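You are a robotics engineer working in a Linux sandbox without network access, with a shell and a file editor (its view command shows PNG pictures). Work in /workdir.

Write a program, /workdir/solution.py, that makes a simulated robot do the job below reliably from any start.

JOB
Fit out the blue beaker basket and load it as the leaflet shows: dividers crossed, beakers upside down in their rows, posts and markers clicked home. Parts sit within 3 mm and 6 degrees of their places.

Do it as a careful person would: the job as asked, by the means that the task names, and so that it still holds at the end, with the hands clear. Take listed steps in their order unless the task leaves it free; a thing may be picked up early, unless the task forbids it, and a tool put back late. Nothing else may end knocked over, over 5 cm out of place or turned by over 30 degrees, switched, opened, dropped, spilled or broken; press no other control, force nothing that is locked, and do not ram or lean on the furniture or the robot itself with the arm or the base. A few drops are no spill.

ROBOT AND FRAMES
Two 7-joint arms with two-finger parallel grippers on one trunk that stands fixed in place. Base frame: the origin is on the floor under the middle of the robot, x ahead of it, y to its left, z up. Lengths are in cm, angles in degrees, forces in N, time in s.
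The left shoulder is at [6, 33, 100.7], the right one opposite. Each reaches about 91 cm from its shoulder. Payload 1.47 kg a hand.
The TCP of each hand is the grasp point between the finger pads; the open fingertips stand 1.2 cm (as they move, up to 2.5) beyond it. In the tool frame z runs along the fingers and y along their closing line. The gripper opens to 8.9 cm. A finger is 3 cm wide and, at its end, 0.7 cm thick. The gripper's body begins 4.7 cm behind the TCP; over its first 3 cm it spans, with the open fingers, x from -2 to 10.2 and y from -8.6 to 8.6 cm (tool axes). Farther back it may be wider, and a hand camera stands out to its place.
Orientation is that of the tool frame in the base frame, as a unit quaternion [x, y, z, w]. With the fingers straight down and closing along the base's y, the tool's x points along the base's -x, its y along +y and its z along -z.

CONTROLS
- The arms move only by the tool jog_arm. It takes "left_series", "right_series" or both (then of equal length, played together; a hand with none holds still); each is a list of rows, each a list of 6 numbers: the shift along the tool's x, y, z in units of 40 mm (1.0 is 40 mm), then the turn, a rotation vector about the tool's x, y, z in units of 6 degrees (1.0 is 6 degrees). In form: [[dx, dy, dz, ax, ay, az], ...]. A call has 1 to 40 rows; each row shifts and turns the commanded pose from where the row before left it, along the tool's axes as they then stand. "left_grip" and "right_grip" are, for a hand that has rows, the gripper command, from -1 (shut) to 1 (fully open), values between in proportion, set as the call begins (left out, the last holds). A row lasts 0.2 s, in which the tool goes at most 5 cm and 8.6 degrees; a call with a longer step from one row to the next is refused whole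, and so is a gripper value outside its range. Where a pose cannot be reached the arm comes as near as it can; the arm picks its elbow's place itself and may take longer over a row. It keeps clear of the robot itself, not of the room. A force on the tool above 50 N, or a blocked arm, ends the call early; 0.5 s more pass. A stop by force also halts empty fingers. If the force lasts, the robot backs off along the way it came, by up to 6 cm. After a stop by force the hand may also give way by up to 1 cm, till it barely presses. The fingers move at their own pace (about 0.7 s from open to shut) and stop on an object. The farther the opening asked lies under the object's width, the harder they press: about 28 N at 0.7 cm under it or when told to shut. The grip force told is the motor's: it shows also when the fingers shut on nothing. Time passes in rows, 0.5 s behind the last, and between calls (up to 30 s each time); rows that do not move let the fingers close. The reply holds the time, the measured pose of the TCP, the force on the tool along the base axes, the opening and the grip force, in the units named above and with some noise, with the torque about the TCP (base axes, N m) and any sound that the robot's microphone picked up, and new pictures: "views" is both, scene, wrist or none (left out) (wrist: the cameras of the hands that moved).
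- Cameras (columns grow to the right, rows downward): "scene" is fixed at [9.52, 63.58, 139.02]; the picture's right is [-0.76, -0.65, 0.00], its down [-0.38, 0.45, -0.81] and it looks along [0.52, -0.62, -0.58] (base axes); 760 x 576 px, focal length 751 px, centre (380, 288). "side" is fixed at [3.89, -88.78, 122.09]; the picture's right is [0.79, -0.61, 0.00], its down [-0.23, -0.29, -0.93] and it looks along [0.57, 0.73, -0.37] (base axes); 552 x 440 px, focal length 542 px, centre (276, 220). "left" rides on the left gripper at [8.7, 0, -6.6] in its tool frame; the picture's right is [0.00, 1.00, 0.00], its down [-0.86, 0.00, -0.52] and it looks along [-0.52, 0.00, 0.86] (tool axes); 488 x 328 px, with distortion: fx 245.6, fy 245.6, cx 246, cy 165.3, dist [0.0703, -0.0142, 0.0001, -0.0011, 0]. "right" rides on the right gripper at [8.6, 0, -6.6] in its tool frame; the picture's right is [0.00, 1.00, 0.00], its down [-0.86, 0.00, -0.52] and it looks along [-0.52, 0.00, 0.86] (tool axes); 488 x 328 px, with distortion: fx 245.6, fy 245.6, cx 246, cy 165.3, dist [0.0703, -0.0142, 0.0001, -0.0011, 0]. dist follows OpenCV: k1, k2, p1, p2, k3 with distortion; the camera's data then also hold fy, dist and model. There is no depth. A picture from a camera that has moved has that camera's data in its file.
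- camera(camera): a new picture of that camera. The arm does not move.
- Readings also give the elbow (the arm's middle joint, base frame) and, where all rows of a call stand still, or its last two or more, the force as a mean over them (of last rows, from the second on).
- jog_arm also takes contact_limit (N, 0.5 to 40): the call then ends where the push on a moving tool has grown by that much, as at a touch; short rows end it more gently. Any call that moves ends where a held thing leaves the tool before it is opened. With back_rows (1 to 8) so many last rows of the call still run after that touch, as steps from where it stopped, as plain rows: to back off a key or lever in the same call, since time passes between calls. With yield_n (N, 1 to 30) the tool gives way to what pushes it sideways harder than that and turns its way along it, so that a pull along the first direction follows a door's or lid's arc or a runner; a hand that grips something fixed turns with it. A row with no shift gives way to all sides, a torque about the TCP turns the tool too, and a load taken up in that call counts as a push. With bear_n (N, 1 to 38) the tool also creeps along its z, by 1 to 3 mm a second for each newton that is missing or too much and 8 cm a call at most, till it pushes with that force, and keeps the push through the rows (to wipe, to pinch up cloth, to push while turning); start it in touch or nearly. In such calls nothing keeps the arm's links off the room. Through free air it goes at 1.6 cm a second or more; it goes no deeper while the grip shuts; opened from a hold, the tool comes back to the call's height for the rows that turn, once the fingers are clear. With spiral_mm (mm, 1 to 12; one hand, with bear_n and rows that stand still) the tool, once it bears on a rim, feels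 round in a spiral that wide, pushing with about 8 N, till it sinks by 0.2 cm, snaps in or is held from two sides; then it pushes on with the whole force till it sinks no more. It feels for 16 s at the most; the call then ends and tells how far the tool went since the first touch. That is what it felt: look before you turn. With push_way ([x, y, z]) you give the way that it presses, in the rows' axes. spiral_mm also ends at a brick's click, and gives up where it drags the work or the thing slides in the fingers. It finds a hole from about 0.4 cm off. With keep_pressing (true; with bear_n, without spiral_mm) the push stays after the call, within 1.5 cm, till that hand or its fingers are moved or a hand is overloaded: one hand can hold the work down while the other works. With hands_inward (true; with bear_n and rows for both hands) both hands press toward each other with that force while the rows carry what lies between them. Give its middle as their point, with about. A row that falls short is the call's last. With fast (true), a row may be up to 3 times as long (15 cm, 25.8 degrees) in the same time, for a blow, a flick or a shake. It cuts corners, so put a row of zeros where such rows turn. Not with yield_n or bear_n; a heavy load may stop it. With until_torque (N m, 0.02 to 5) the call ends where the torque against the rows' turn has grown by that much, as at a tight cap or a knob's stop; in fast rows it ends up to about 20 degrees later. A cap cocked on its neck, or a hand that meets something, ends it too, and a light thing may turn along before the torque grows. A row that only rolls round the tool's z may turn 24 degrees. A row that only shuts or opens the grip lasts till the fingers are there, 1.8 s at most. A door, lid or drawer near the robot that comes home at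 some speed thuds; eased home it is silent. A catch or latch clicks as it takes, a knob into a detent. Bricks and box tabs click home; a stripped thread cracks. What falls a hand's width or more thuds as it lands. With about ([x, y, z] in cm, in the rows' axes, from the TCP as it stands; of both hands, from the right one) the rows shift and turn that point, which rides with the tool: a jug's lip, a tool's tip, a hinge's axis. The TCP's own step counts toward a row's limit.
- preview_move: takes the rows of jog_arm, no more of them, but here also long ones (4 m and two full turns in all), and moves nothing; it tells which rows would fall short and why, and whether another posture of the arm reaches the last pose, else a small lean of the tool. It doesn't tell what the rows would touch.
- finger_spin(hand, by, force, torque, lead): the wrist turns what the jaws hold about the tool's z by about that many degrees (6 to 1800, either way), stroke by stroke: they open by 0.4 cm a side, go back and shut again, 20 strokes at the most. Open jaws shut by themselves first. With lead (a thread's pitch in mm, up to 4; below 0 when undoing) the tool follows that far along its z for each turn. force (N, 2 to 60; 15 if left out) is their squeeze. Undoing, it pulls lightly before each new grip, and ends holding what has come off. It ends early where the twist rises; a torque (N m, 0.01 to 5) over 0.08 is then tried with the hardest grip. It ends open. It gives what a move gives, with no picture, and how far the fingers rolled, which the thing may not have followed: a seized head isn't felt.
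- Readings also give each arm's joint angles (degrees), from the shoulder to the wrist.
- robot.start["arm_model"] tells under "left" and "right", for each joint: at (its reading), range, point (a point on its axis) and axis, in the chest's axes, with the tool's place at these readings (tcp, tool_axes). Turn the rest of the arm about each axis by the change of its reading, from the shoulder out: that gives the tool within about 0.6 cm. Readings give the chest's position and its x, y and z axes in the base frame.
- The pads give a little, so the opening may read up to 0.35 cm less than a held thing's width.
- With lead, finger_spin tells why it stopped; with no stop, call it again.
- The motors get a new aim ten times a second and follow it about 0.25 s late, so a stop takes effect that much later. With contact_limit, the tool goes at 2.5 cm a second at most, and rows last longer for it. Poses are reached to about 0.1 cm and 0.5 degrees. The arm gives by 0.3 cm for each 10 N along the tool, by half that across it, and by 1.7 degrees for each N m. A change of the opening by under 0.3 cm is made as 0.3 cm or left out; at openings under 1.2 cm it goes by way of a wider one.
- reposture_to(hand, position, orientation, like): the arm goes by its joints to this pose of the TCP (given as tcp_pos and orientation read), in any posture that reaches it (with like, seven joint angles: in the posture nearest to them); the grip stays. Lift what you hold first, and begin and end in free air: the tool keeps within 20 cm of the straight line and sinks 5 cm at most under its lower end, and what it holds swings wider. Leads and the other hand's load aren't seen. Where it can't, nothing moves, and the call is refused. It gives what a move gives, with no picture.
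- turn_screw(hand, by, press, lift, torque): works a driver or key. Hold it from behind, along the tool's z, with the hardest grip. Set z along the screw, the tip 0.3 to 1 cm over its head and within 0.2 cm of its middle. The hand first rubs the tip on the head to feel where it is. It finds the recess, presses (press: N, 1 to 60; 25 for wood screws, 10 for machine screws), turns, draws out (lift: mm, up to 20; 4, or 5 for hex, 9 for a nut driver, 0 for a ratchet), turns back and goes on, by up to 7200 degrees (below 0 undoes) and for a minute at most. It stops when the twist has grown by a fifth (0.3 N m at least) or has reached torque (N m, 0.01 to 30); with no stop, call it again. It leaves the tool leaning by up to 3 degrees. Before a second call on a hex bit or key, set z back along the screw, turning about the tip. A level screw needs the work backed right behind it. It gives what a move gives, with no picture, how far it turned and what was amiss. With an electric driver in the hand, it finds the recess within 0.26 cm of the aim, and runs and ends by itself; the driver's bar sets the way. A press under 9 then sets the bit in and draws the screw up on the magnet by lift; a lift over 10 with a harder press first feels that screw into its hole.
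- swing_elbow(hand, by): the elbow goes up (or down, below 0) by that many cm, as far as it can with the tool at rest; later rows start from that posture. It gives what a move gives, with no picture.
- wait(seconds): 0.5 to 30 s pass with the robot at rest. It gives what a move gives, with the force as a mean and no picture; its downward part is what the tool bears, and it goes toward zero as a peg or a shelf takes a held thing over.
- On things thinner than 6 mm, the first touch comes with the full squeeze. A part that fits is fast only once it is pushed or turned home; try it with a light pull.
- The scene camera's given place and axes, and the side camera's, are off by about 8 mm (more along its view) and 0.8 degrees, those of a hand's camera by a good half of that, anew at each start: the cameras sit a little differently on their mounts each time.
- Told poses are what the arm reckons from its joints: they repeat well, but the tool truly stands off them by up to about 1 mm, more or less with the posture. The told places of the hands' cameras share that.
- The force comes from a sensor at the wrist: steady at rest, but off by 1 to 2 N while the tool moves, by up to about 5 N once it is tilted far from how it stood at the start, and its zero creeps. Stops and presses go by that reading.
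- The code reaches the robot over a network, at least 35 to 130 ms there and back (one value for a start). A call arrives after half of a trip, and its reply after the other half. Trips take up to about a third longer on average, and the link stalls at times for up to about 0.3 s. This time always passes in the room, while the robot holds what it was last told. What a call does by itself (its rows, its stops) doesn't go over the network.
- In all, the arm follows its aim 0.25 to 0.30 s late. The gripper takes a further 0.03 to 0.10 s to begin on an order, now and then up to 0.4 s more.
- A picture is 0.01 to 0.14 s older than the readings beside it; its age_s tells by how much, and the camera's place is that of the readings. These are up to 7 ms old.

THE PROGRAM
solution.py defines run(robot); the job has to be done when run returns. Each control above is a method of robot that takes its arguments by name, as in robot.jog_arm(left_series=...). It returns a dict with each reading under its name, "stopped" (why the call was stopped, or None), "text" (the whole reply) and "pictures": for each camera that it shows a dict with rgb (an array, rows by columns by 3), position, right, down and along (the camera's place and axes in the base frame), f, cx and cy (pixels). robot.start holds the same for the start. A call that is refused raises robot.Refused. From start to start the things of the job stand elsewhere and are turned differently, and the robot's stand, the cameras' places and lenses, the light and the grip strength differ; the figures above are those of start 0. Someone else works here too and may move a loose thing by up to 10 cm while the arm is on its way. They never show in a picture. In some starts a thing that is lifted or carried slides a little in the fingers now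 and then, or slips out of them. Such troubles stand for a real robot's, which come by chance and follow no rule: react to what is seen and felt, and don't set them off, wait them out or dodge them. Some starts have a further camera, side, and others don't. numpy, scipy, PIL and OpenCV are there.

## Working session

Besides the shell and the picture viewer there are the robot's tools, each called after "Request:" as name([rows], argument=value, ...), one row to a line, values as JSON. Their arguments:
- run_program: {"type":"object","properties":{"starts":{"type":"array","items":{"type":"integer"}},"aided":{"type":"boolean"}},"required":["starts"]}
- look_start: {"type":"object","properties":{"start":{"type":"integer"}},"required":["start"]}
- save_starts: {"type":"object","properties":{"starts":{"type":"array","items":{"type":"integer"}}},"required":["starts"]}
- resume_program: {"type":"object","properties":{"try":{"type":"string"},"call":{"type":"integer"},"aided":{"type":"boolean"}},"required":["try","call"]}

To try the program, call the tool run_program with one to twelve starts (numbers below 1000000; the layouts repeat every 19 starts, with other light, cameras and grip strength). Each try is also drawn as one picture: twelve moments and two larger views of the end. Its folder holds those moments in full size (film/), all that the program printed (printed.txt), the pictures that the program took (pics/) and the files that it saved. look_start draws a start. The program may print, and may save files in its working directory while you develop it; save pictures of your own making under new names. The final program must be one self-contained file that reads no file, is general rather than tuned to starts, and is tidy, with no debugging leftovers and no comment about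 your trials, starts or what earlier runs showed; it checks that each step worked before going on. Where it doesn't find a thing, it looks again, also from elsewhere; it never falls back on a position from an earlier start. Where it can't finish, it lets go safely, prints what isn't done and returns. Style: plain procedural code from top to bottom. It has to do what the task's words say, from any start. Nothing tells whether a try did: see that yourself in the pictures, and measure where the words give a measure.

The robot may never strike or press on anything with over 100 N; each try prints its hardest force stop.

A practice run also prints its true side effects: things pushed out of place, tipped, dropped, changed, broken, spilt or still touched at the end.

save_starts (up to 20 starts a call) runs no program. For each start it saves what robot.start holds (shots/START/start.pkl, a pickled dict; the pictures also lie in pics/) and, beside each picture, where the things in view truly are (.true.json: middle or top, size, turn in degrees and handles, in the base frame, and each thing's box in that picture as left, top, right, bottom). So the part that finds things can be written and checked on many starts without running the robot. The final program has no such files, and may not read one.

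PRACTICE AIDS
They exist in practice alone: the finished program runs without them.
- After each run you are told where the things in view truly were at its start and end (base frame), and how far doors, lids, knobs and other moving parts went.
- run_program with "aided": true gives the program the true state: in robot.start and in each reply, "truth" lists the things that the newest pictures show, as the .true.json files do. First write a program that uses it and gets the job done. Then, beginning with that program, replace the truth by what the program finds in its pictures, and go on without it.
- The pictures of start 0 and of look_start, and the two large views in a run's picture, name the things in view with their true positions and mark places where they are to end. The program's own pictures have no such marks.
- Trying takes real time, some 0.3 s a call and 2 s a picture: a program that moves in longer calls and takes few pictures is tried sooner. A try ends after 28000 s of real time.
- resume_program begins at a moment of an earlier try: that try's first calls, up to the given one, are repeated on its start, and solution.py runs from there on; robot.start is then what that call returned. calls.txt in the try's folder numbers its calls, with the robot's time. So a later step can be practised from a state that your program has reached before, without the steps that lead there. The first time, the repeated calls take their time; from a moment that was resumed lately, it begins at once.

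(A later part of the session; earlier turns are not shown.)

Request:
run_program(starts=[153,154,155,156,157,158,159,160,161,162], aided=true)

```text
start 153: the program ran to its end; ended at 1122 s after 694 calls; force stops 0; side effects: none; picture: runs/034_start153/film.png
truly, at the start (base frame, cm): beaker basket middle [56.8, 0.0, 76.2], turned -90.0 degrees; yellow divider middle [52.8, -33.5, 77.3], turned -75.0 degrees; white divider middle [48.9, -34.5, 77.3], turned -75.0 degrees; yellow divider middle [45.1, -35.6, 77.3], turned -75.0 degrees; white divider middle [41.2, -36.6, 77.3], turned -75.0 degrees; red beaker middle [61.6, 28.8, 79.2], turned 88.0 degrees; red beaker middle [52.6, 37.6, 79.2], turned 88.0 degrees; red beaker middle [70.5, 20.1, 79.2], turned 88.0 degrees; white beaker middle [52.1, 20.6, 78.7], turned 88.0 degrees; white beaker middle [71.0, 37.1, 78.7], turned 88.0 degrees; white beaker middle [61.8, 37.3, 78.7], turned 88.0 degrees; steel beaker middle [70.8, 28.6, 78.2], turned 88.0 degrees; steel beaker middle [61.3, 20.3, 78.2], turned 88.0 degrees; steel beaker middle [52.4, 29.1, 78.2], turned 88.0 degrees; stacking post middle [42.7, 39.5, 79.1], turned 90.0 degrees; stacking post middle [42.7, 35.3, 79.1], turned 90.0 degrees
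truly, at the end (base frame, cm): beaker basket middle [56.8, -0.2, 76.2], turned -90.0 degrees; yellow divider middle [57.1, -4.2, 77.2], turned 0.0 degrees; white divider middle [53.1, -0.2, 77.2], turned -90.0 degrees; yellow divider middle [57.1, 3.8, 77.2], turned 0.0 degrees; white divider middle [61.1, -0.2, 77.2], turned -90.0 degrees; red beaker middle [65.1, -0.1, 79.3], turned 58.0 degrees; red beaker middle [65.2, 7.9, 79.3], turned 58.0 degrees; red beaker middle [65.2, -8.2, 79.3], turned 69.0 degrees; white beaker middle [57.2, -8.3, 78.8], turned 69.0 degrees; white beaker middle [57.1, 7.9, 78.8], turned 59.0 degrees; white beaker middle [57.1, -0.2, 78.8], turned 48.0 degrees; steel beaker middle [49.1, 7.9, 78.3], turned -6.0 degrees; steel beaker middle [49.0, -8.2, 78.3], turned 54.0 degrees; steel beaker middle [49.0, -0.1, 78.3], turned 63.0 degrees; stacking post middle [43.9, 13.0, 80.5], turned 50.0 degrees; stacking post middle [43.9, -13.3, 80.5], turned 40.0 degrees
The basket is fitted out and loaded.
err mm 0000121111110--11
cpu 95 real 1236 pics 104

start 154: the program ran to its end; ended at 1059 s after 661 calls; force stops 0; side effects: none; picture: runs/034_start154/film.png
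truly, at the start (base frame, cm): beaker basket middle [56.8, 5.0, 76.2], turned -90.0 degrees; yellow divider middle [56.2, -31.9, 77.3], turned -90.0 degrees; white divider middle [52.2, -31.9, 77.3], turned -90.0 degrees; yellow divider middle [48.2, -31.9, 77.3], turned -90.0 degrees; white divider middle [44.2, -31.9, 77.3], turned -90.0 degrees; red beaker middle [62.6, 34.5, 79.2], turned 90.0 degrees; red beaker middle [53.4, 43.0, 79.2], turned 90.0 degrees; red beaker middle [71.8, 26.0, 79.2], turned 90.0 degrees; white beaker middle [53.4, 26.0, 78.7], turned 90.0 degrees; white beaker middle [71.8, 43.0, 78.7], turned 90.0 degrees; white beaker middle [62.6, 43.0, 78.7], turned 90.0 degrees; steel beaker middle [71.8, 34.5, 78.2], turned 90.0 degrees; steel beaker middle [62.6, 26.0, 78.2], turned 90.0 degrees; steel beaker middle [53.4, 34.5, 78.2], turned 90.0 degrees; stacking post middle [44.0, 45.0, 79.1], turned 91.0 degrees; stacking post middle [44.1, 40.8, 79.1], turned 91.0 degrees
truly, at the end (base frame, cm): beaker basket middle [56.7, 4.8, 76.2], turned -90.0 degrees; yellow divider middle [57.1, 0.7, 77.2], turned 0.0 degrees; white divider middle [61.1, 4.8, 77.2], turned -90.0 degrees; yellow divider middle [57.1, 8.8, 77.2], turned 0.0 degrees; white divider middle [53.1, 4.8, 77.2], turned -90.0 degrees; red beaker middle [65.0, 5.0, 79.3], turned 60.0 degrees; red beaker middle [65.1, 12.9, 79.3], turned 60.0 degrees; red beaker middle [65.2, -3.1, 79.3], turned 61.0 degrees; white beaker middle [57.0, -3.3, 78.8], turned 61.0 degrees; white beaker middle [56.9, 12.9, 78.8], turned 60.0 degrees; white beaker middle [57.0, 4.8, 78.8], turned 50.0 degrees; steel beaker middle [49.0, 12.8, 78.3], turned 70.0 degrees; steel beaker middle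 [49.0, -3.3, 78.3], turned 60.0 degrees; steel beaker middle [49.1, 4.8, 78.3], turned 51.0 degrees; stacking post middle [70.3, -8.3, 80.5], turned 28.0 degrees; stacking post middle [43.8, 17.9, 80.5], turned 73.0 degrees
The basket is fitted out and loaded.
err mm 00002211120111--1
cpu 90 real 1206 pics 95

start 155: the program ran to its end; ended at 1056 s after 678 calls; force stops 0; side effects: none; picture: runs/034_start155/film.png
truly, at the start (base frame, cm): beaker basket middle [51.8, 5.0, 76.2], turned -90.0 degrees; yellow divider middle [47.3, -25.1, 77.3], turned -81.0 degrees; white divider middle [43.4, -25.7, 77.3], turned -81.0 degrees; yellow divider middle [39.4, -26.3, 77.3], turned -81.0 degrees; white divider middle [35.5, -26.9, 77.3], turned -81.0 degrees; red beaker middle [57.6, 34.5, 79.2], turned 90.0 degrees; red beaker middle [48.4, 43.0, 79.2], turned 90.0 degrees; red beaker middle [66.8, 26.0, 79.2], turned 90.0 degrees; white beaker middle [48.4, 26.0, 78.7], turned 90.0 degrees; white beaker middle [66.8, 43.0, 78.7], turned 90.0 degrees; white beaker middle [57.6, 43.0, 78.7], turned 90.0 degrees; steel beaker middle [66.8, 34.5, 78.2], turned 90.0 degrees; steel beaker middle [57.6, 26.0, 78.2], turned 90.0 degrees; steel beaker middle [48.4, 34.5, 78.2], turned 90.0 degrees; stacking post middle [39.0, 44.6, 79.1], turned 87.0 degrees; stacking post middle [38.8, 40.4, 79.1], turned 87.0 degrees
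truly, at the end (base frame, cm): beaker basket middle [51.9, 5.2, 76.2], turned -90.0 degrees; yellow divider middle [52.2, 1.2, 77.2], turned 0.0 degrees; white divider middle [56.2, 5.2, 77.2], turned -90.0 degrees; yellow divider middle [52.2, 9.2, 77.2], turned 0.0 degrees; white divider middle [48.2, 5.2, 77.2], turned -90.0 degrees; red beaker middle [60.2, -2.7, 79.3], turned 50.0 degrees; red beaker middle [60.3, 5.3, 79.3], turned 49.0 degrees; red beaker middle [60.3, 13.4, 79.3], turned 80.0 degrees; white beaker middle [52.2, -2.8, 78.8], turned 60.0 degrees; white beaker middle [52.2, 13.2, 78.8], turned 66.0 degrees; white beaker middle [52.2, 5.2, 78.8], turned 50.0 degrees; steel beaker middle [44.1, 13.3, 78.3], turned 60.0 degrees; steel beaker middle [44.1, -2.9, 78.3], turned 50.0 degrees; steel beaker middle [44.1, 5.2, 78.3], turned 51.0 degrees; stacking post middle [65.4, -7.9, 80.5], turned 74.0 degrees; stacking post middle [39.0, 18.3, 80.5], turned 48.0 degrees
The basket is fitted out and loaded.
err mm 00001121111110--1
cpu 89 real 1132 pics 101

start 156: the program ran to its end; ended at 1314 s after 777 calls; force stops 0; side effects: none; picture: runs/034_start156/film.png
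truly, at the start (base frame, cm): beaker basket middle [51.8, 5.0, 76.2], turned -90.0 degrees; yellow divider middle [47.1, -26.9, 77.3], turned -89.0 degrees; white divider middle [43.1, -26.9, 77.3], turned -89.0 degrees; yellow divider middle [39.1, -27.0, 77.3], turned -89.0 degrees; white divider middle [35.1, -27.0, 77.3], turned -89.0 degrees; red beaker middle [57.1, 34.2, 79.2], turned 92.0 degrees; red beaker middle [47.5, 42.3, 79.2], turned 92.0 degrees; red beaker middle [66.6, 26.1, 79.2], turned 92.0 degrees; white beaker middle [48.3, 25.3, 78.7], turned 92.0 degrees; white beaker middle [65.9, 43.1, 78.7], turned 92.0 degrees; white beaker middle [56.7, 42.7, 78.7], turned 92.0 degrees; steel beaker middle [66.3, 34.6, 78.2], turned 92.0 degrees; steel beaker middle [57.4, 25.7, 78.2], turned 92.0 degrees; steel beaker middle [47.9, 33.8, 78.2], turned 92.0 degrees; stacking post middle [37.7, 44.5, 79.1], turned 90.0 degrees; stacking post middle [37.7, 40.3, 79.1], turned 90.0 degrees
truly, at the end (base frame, cm): beaker basket middle [51.8, 4.9, 76.2], turned -89.0 degrees; yellow divider middle [52.2, 0.9, 77.2], turned 1.0 degrees; white divider middle [56.1, 4.9, 77.2], turned -89.0 degrees; yellow divider middle [52.1, 8.9, 77.2], turned 1.0 degrees; white divider middle [48.1, 4.8, 77.2], turned -89.0 degrees; red beaker middle [60.2, -2.9, 79.3], turned 53.0 degrees; red beaker middle [60.2, 5.0, 79.3], turned 53.0 degrees; red beaker middle [60.0, 13.1, 79.3], turned 83.0 degrees; white beaker middle [52.2, -3.1, 78.8], turned 65.0 degrees; white beaker middle [52.0, 12.9, 78.8], turned 63.0 degrees; white beaker middle [52.2, 4.9, 78.8], turned 53.0 degrees; steel beaker middle [44.0, 12.8, 78.3], turned 63.0 degrees; steel beaker middle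 [44.2, -3.3, 78.3], turned 53.0 degrees; steel beaker middle [44.2, 4.8, 78.3], turned 54.0 degrees; stacking post middle [65.5, -8.1, 80.5], turned 10.0 degrees; stacking post middle [38.8, 17.8, 80.5], turned 160.0 degrees
white divider: the fingers didn't close on it alone
The basket is fitted out and loaded.
err mm 11002111110100--0
cpu 131 real 1365 pics 117

start 157: the program ran to its end; ended at 1398 s after 806 calls; force stops 0; side effects: green marker on the floor; picture: runs/034_start157/film.png
truly, at the start (base frame, cm): beaker basket middle [55.3, -9.6, 76.2], turned -89.0 degrees; yellow divider middle [53.7, -44.1, 77.3], turned -75.0 degrees; white divider middle [49.8, -45.1, 77.3], turned -75.0 degrees; yellow divider middle [46.0, -46.1, 77.3], turned -75.0 degrees; white divider middle [42.1, -47.1, 77.3], turned -75.0 degrees; red beaker middle [62.7, 19.4, 79.2], turned 90.0 degrees; red beaker middle [53.5, 27.8, 79.2], turned 90.0 degrees; red beaker middle [72.0, 10.9, 79.2], turned 90.0 degrees; white beaker middle [53.6, 10.8, 78.7], turned 90.0 degrees; white beaker middle [71.9, 27.9, 78.7], turned 90.0 degrees; white beaker middle [62.7, 27.9, 78.7], turned 90.0 degrees; steel beaker middle [71.9, 19.4, 78.2], turned 90.0 degrees; steel beaker middle [62.8, 10.9, 78.2], turned 90.0 degrees; steel beaker middle [53.5, 19.3, 78.2], turned 90.0 degrees; stacking post middle [43.4, 29.5, 79.1], turned 88.0 degrees; stacking post middle [43.3, 25.3, 79.1], turned 88.0 degrees
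truly, at the end (base frame, cm): beaker basket middle [55.1, -9.7, 76.2], turned -89.0 degrees; yellow divider middle [55.5, -13.6, 77.2], turned 1.0 degrees; white divider middle [59.4, -9.6, 77.2], turned -89.0 degrees; yellow divider middle [55.3, -5.6, 77.2], turned 1.0 degrees; white divider middle [51.4, -9.8, 77.2], turned -89.0 degrees; red beaker middle [63.5, -17.6, 79.3], turned 62.0 degrees; red beaker middle [63.3, -1.4, 79.3], turned 62.0 degrees; red beaker middle [63.4, -9.4, 79.3], turned 73.0 degrees; white beaker middle [55.5, -17.7, 78.8], turned 62.0 degrees; white beaker middle [55.3, -1.6, 78.8], turned 62.0 degrees; white beaker middle [55.4, -9.7, 78.8], turned 51.0 degrees; steel beaker middle [47.2, -1.7, 78.3], turned 62.0 degrees; steel beaker middle [47.5, -17.9, 78.3], turned 62.0 degrees; steel beaker middle [47.4, -9.8, 78.3], turned 65.0 degrees; stacking post middle [42.0, 3.2, 80.5], turned 59.0 degrees; stacking post middle [42.5, -23.1, 80.5], turned 100.0 degrees
Not done: green marker
err mm 1111121111001--01
cpu 144 real 1384 pics 137

start 158: the program ran to its end; ended at 1318 s after 775 calls; force stops 0; side effects: none; picture: runs/034_start158/film.png
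truly, at the start (base frame, cm): beaker basket middle [53.0, 0.9, 76.2], turned -90.0 degrees; yellow divider middle [50.2, -36.7, 77.3], turned -86.0 degrees; white divider middle [46.2, -37.0, 77.3], turned -86.0 degrees; yellow divider middle [42.2, -37.3, 77.3], turned -86.0 degrees; white divider middle [38.2, -37.6, 77.3], turned -86.0 degrees; red beaker middle [57.6, 29.5, 79.2], turned 90.0 degrees; red beaker middle [48.4, 38.0, 79.2], turned 90.0 degrees; red beaker middle [66.8, 21.0, 79.2], turned 90.0 degrees; white beaker middle [48.4, 21.0, 78.7], turned 90.0 degrees; white beaker middle [66.8, 38.0, 78.7], turned 90.0 degrees; white beaker middle [57.6, 38.0, 78.7], turned 90.0 degrees; steel beaker middle [66.8, 29.5, 78.2], turned 90.0 degrees; steel beaker middle [57.6, 21.0, 78.2], turned 90.0 degrees; steel beaker middle [48.4, 29.5, 78.2], turned 90.0 degrees; stacking post middle [38.3, 40.6, 79.1], turned 85.0 degrees; stacking post middle [38.0, 36.4, 79.1], turned 85.0 degrees
truly, at the end (base frame, cm): beaker basket middle [53.2, 0.8, 76.2], turned -90.0 degrees; yellow divider middle [53.5, -3.2, 77.2], turned 0.0 degrees; white divider middle [57.5, 0.8, 77.2], turned -90.0 degrees; yellow divider middle [53.5, 4.8, 77.2], turned 0.0 degrees; white divider middle [49.5, 0.8, 77.2], turned -90.0 degrees; red beaker middle [61.5, -7.3, 79.3], turned 60.0 degrees; red beaker middle [61.5, 0.8, 79.3], turned 50.0 degrees; red beaker middle [61.5, 8.8, 79.3], turned 81.0 degrees; white beaker middle [53.5, -7.2, 78.8], turned 60.0 degrees; white beaker middle [53.6, 8.8, 78.8], turned 62.0 degrees; white beaker middle [53.5, 0.8, 78.8], turned 50.0 degrees; steel beaker middle [45.5, 8.8, 78.3], turned 71.0 degrees; steel beaker middle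 [45.5, -7.2, 78.3], turned 60.0 degrees; steel beaker middle [45.5, 0.9, 78.3], turned 51.0 degrees; stacking post middle [40.3, 13.9, 80.5], turned 140.0 degrees; stacking post middle [40.3, -12.4, 80.5], turned 25.0 degrees
The basket is fitted out and loaded.
err mm 1111111111101--11
cpu 116 real 1340 pics 121

start 159: the program ran to its end; ended at 1317 s after 778 calls; force stops 0; side effects: none; picture: runs/034_start159/film.png
truly, at the start (base frame, cm): beaker basket middle [61.8, 5.0, 76.2], turned -90.0 degrees; yellow divider middle [59.0, -31.0, 77.3], turned -89.0 degrees; white divider middle [55.0, -31.1, 77.3], turned -89.0 degrees; yellow divider middle [51.0, -31.2, 77.3], turned -89.0 degrees; white divider middle [47.0, -31.3, 77.3], turned -89.0 degrees; red beaker middle [68.4, 34.9, 79.2], turned 90.0 degrees; red beaker middle [59.1, 43.3, 79.2], turned 90.0 degrees; red beaker middle [77.6, 26.4, 79.2], turned 90.0 degrees; white beaker middle [59.2, 26.3, 78.7], turned 90.0 degrees; white beaker middle [77.5, 43.4, 78.7], turned 90.0 degrees; white beaker middle [68.3, 43.4, 78.7], turned 90.0 degrees; steel beaker middle [77.6, 34.9, 78.2], turned 90.0 degrees; steel beaker middle [68.4, 26.4, 78.2], turned 90.0 degrees; steel beaker middle [59.2, 34.8, 78.2], turned 90.0 degrees; stacking post middle [48.9, 43.6, 79.1], turned 89.0 degrees; stacking post middle [48.8, 39.4, 79.1], turned 89.0 degrees
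truly, at the end (base frame, cm): beaker basket middle [61.8, 5.3, 76.2], turned -90.0 degrees; yellow divider middle [62.2, 1.4, 77.2], turned 0.0 degrees; white divider middle [66.2, 5.3, 77.2], turned -90.0 degrees; yellow divider middle [62.1, 9.3, 77.2], turned 0.0 degrees; white divider middle [58.1, 5.3, 77.2], turned -90.0 degrees; red beaker middle [70.1, 5.5, 79.3], turned 61.0 degrees; red beaker middle [70.1, 13.4, 79.3], turned 61.0 degrees; red beaker middle [70.1, -2.7, 79.3], turned 71.0 degrees; white beaker middle [62.2, -2.7, 78.8], turned 61.0 degrees; white beaker middle [62.2, 13.4, 78.8], turned 70.0 degrees; white beaker middle [62.2, 5.3, 78.8], turned 51.0 degrees; steel beaker middle [54.1, 13.3, 78.3], turned 81.0 degrees; steel beaker middle [54.2, -2.8, 78.3], turned 61.0 degrees; steel beaker middle [54.0, 5.3, 78.3], turned 69.0 degrees; stacking post middle [75.4, -7.8, 80.5], turned 109.0 degrees; stacking post middle [49.0, 18.4, 80.5], turned 59.0 degrees
steel beaker: the fingers didn't close on it alone
The basket is fitted out and loaded.
err mm 00101211111111--1
cpu 97 real 1378 pics 116

start 160: the program ran to its end; ended at 1491 s after 872 calls; force stops 0; side effects: none; picture: runs/034_start160/film.png
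truly, at the start (base frame, cm): beaker basket middle [51.8, 5.0, 76.2], turned -90.0 degrees; yellow divider middle [49.0, -23.7, 77.3], turned -88.0 degrees; white divider middle [45.0, -23.9, 77.3], turned -88.0 degrees; yellow divider middle [41.0, -24.0, 77.3], turned -88.0 degrees; white divider middle [37.0, -24.1, 77.3], turned -88.0 degrees; red beaker middle [57.8, 34.4, 79.2], turned 90.0 degrees; red beaker middle [48.6, 42.9, 79.2], turned 90.0 degrees; red beaker middle [67.0, 25.9, 79.2], turned 90.0 degrees; white beaker middle [48.6, 25.9, 78.7], turned 90.0 degrees; white beaker middle [67.0, 42.9, 78.7], turned 90.0 degrees; white beaker middle [57.8, 42.9, 78.7], turned 90.0 degrees; steel beaker middle [67.0, 34.4, 78.2], turned 90.0 degrees; steel beaker middle [57.8, 25.9, 78.2], turned 90.0 degrees; steel beaker middle [48.6, 34.4, 78.2], turned 90.0 degrees; stacking post middle [37.7, 44.9, 79.1], turned 88.0 degrees; stacking post middle [37.5, 40.7, 79.1], turned 88.0 degrees
truly, at the end (base frame, cm): beaker basket middle [52.0, 5.2, 76.2], turned -89.0 degrees; yellow divider middle [52.4, 1.2, 77.2], turned 1.0 degrees; white divider middle [56.3, 5.2, 77.2], turned -89.0 degrees; yellow divider middle [52.3, 9.2, 77.2], turned 1.0 degrees; white divider middle [48.3, 5.1, 77.2], turned -89.0 degrees; red beaker middle [60.6, -2.8, 79.3], turned 50.0 degrees; red beaker middle [60.5, 5.2, 79.3], turned 50.0 degrees; red beaker middle [60.3, 13.3, 79.3], turned 81.0 degrees; white beaker middle [52.2, -2.9, 78.8], turned 60.0 degrees; white beaker middle [52.2, 13.3, 78.8], turned 56.0 degrees; white beaker middle [52.2, 5.2, 78.8], turned 50.0 degrees; steel beaker middle [44.0, 13.3, 78.3], turned 61.0 degrees; steel beaker middle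 [44.3, -3.0, 78.3], turned 51.0 degrees; steel beaker middle [44.2, 5.0, 78.3], turned 47.0 degrees; stacking post middle [65.6, -7.8, 80.5], turned 69.0 degrees; stacking post middle [39.0, 18.2, 80.5], turned 41.0 degrees
The basket is fitted out and loaded.
err mm 11001213211122--1
cpu 114 real 1593 pics 133

start 161: the program ran to its end; ended at 1341 s after 790 calls; force stops 0; side effects: none; picture: runs/034_start161/film.png
truly, at the start (base frame, cm): beaker basket middle [51.8, 10.0, 76.2], turned -90.0 degrees; yellow divider middle [48.0, -23.9, 77.3], turned -105.0 degrees; white divider middle [44.1, -22.9, 77.3], turned -105.0 degrees; yellow divider middle [40.3, -21.8, 77.3], turned -105.0 degrees; white divider middle [36.4, -20.8, 77.3], turned -105.0 degrees; red beaker middle [57.6, 39.5, 79.2], turned 90.0 degrees; red beaker middle [48.4, 48.0, 79.2], turned 90.0 degrees; red beaker middle [66.8, 31.0, 79.2], turned 90.0 degrees; white beaker middle [48.4, 31.0, 78.7], turned 90.0 degrees; white beaker middle [66.8, 48.0, 78.7], turned 90.0 degrees; white beaker middle [57.6, 48.0, 78.7], turned 90.0 degrees; steel beaker middle [66.8, 39.5, 78.2], turned 90.0 degrees; steel beaker middle [57.6, 31.0, 78.2], turned 90.0 degrees; steel beaker middle [48.4, 39.5, 78.2], turned 90.0 degrees; stacking post middle [37.7, 49.5, 79.1], turned 90.0 degrees; stacking post middle [37.7, 45.3, 79.1], turned 90.0 degrees
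truly, at the end (base frame, cm): beaker basket middle [51.6, 9.8, 76.2], turned -90.0 degrees; yellow divider middle [52.0, 5.7, 77.2], turned 0.0 degrees; white divider middle [48.0, 9.7, 77.2], turned -90.0 degrees; yellow divider middle [52.0, 13.8, 77.2], turned 0.0 degrees; white divider middle [56.0, 9.8, 77.2], turned -90.0 degrees; red beaker middle [60.1, 17.9, 79.3], turned 60.0 degrees; red beaker middle [60.2, 1.6, 79.3], turned 41.0 degrees; red beaker middle [60.1, 9.7, 79.3], turned 70.0 degrees; white beaker middle [52.0, 1.7, 78.8], turned 61.0 degrees; white beaker middle [52.0, 17.8, 78.8], turned 59.0 degrees; white beaker middle [52.0, 9.8, 78.8], turned 50.0 degrees; steel beaker middle [43.9, 17.9, 78.3], turned 61.0 degrees; steel beaker middle [44.0, 1.7, 78.3], turned 51.0 degrees; steel beaker middle [43.9, 9.7, 78.3], turned 46.0 degrees; stacking post middle [65.1, -3.3, 80.5], turned 33.0 degrees; stacking post middle [38.8, 22.9, 80.5], turned 55.0 degrees
The basket is fitted out and loaded.
err mm 01103211111100--1
cpu 127 real 1427 pics 121

start 162: the program ran to its end; ended at 1217 s after 746 calls; force stops 0; side effects: none; picture: runs/034_start162/film.png
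truly, at the start (base frame, cm): beaker basket middle [61.8, 10.0, 76.2], turned -90.0 degrees; yellow divider middle [57.3, -19.5, 77.3], turned -82.0 degrees; white divider middle [53.3, -20.0, 77.3], turned -82.0 degrees; yellow divider middle [49.3, -20.6, 77.3], turned -82.0 degrees; white divider middle [45.4, -21.2, 77.3], turned -82.0 degrees; red beaker middle [67.6, 39.5, 79.2], turned 90.0 degrees; red beaker middle [58.4, 48.0, 79.2], turned 90.0 degrees; red beaker middle [76.8, 31.0, 79.2], turned 90.0 degrees; white beaker middle [58.4, 31.0, 78.7], turned 90.0 degrees; white beaker middle [76.8, 48.0, 78.7], turned 90.0 degrees; white beaker middle [67.6, 48.0, 78.7], turned 90.0 degrees; steel beaker middle [76.8, 39.5, 78.2], turned 90.0 degrees; steel beaker middle [67.6, 31.0, 78.2], turned 90.0 degrees; steel beaker middle [58.4, 39.5, 78.2], turned 90.0 degrees; stacking post middle [48.4, 50.2, 79.1], turned 89.0 degrees; stacking post middle [48.3, 46.0, 79.1], turned 89.0 degrees
truly, at the end (base frame, cm): beaker basket middle [61.8, 9.6, 76.2], turned -89.0 degrees; yellow divider middle [62.2, 5.6, 77.2], turned 1.0 degrees; white divider middle [66.1, 9.7, 77.2], turned -89.0 degrees; yellow divider middle [62.0, 13.6, 77.2], turned 1.0 degrees; white divider middle [58.1, 9.5, 77.2], turned -89.0 degrees; red beaker middle [70.2, 9.9, 79.3], turned 61.0 degrees; red beaker middle [69.9, 17.9, 79.3], turned 60.0 degrees; red beaker middle [70.3, 1.8, 79.3], turned 72.0 degrees; white beaker middle [62.2, 1.6, 78.8], turned 62.0 degrees; white beaker middle [61.8, 17.7, 78.8], turned 64.0 degrees; white beaker middle [62.1, 9.7, 78.8], turned 51.0 degrees; steel beaker middle [53.9, 17.4, 78.3], turned 71.0 degrees; steel beaker middle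 [54.2, 1.5, 78.3], turned 62.0 degrees; steel beaker middle [54.0, 9.4, 78.3], turned 49.0 degrees; stacking post middle [75.6, -3.2, 80.5], turned 80.0 degrees; stacking post middle [48.7, 22.4, 80.5], turned 59.0 degrees
The basket is fitted out and loaded.
err mm 11011221120111--1
cpu 107 real 1294 pics 110
```

```bash
cd /workdir && cp old/solution_final1.py solution.py; for d in runs/034_*; do echo "${d#runs/}: $(grep SAY $d/trace.txt | sed 's/.*SAY //' | tr '\n' ';' | cut -c1-260)"; done; python dev/x3.py 034; python dev/w7.py 034 | tail -1
```

```text
034_start153: steel beaker: lost;post: lost;post: lost;The basket is fitted out and loaded.;
034_start154: post: lost;post: lost;The basket is fitted out and loaded.;
034_start155: post: lost;post: lost;orange marker: the fingers met something;The basket is fitted out and loaded.;
034_start156: white divider: the fingers didn't close on it alone;post: lost;post: lost;green marker: lost;The basket is fitted out and loaded.;
034_start157: post: lost;green marker: lost;green marker: not found;green marker: not found;green marker: not found;Not done: green marker;
034_start158: post: lost;post: lost;orange marker: lost;The basket is fitted out and loaded.;
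034_start159: steel beaker: the fingers didn't close on it alone;post: lost;post: lost;post: laid down;The basket is fitted out and loaded.;
034_start160: yellow divider: lost;white beaker: lost;post: lost;post: lost;green marker: lost;The basket is fitted out and loaded.;
034_start161: red beaker: not where it was seen;post: lost;post: lost;green marker: laid down;The basket is fitted out and loaded.;
034_start162: post: lost;post: lost;green marker: lost;green marker: laid down;The basket is fitted out and loaded.;
034_start159 red seen 0.60 true 0.46
10 runs
[-0.01  0.02] [0.14 0.15 0.15 0.16 0.16 0.17 0.19 0.2  0.21 0.22 0.23 0.23]
```

```bash
cd /workdir && ls && ls src dev old && diff -rq src old/src_034; cat src/*.py > solution.py && python -m py_compile solution.py && wc -l solution.py && awk 'length>120' solution.py | wc -l && grep -nE "truth|open\(|pickle|imwrite|\.save|import " solution.py
```

```text
__pycache__
dev
old
pics
runs
shots
solution.py
src
start0
v
dev:
cal003.pkl
cal1.py
cal2.py
cal2_start1.pkl
cal2_start10.pkl
cal2_start11.pkl
cal2_start12.pkl
cal2_start13.pkl
cal2_start16.pkl
cal2_start17.pkl
cal2_start18.pkl
cal2_start5.pkl
cal2_start6.pkl
cal_start1.pkl
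cal_start10.pkl
cal_start11.pkl
cal_start12.pkl
cal_start13.pkl
cal_start16.pkl
cal_start17.pkl
cal_start18.pkl
cal_start5.pkl
cal_start6.pkl
calls.py
cams003.pkl
chk.py
col1.py
cr.py
dry.py
e1.py
e2.py
e3.py
e4.py
e50.py
e51.py
e52.py
e53.py
ed.py
ends.py
ends2.py
ends3.py
fk.py
geo.py
jl.py
lg.py
lib0.py
m1.py
meas.py
mk.sh
ml.py
mock.py
mont.py
off.py
off2.py
ov.py
p1.py
p2.py
p3.py
post.py
rec.py
res.sh
sn.py
stop.py
strip.py
t1.py
t10.py
t11.py
t12.py
t2.py
t3.py
t4.py
t5.py
t6.py
t7.py
t8.py
t9.py
things_start1.pkl
things_start10.pkl
things_start11.pkl
things_start12.pkl
things_start13.pkl
things_start16.pkl
things_start17.pkl
things_start18.pkl
things_start5.pkl
things_start6.pkl
tq.sh
tr.sh
u1.py
u10.py
u11.py
u12.py
u13.py
u14.py
u15.py
u16.py
u17.py
u18.py
u19.py
u2.py
u20.py
u21.py
u22.py
u23.py
u24.py
u25.py
u26.py
u27.py
u28.py
u29.py
u3.py
u30.py
u4.py
u5.py
u6.py
u7.py
u8.py
u9.py
w1.py
w2.py
w3.py
w4.py
w5.py
w6.py
w7.py
w8.py
x1.py
x2.py
x3.py
x_flat.py

old:
solution_final1.py
src_014
src_016
src_018
src_020
src_026
src_028
src_034
src_final1
src_v1

src:
a_head.py
b_move.py
c_see.py
d_find.py
e_plan.py
f_look.py
g_work.py
2149 solution.py
0
7:import functools
8:import itertools
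10:import cv2
11:import numpy as np
12:from scipy.optimize import least_squares
13:from scipy.spatial import ConvexHull
14:from scipy.spatial.transform import Rotation
```

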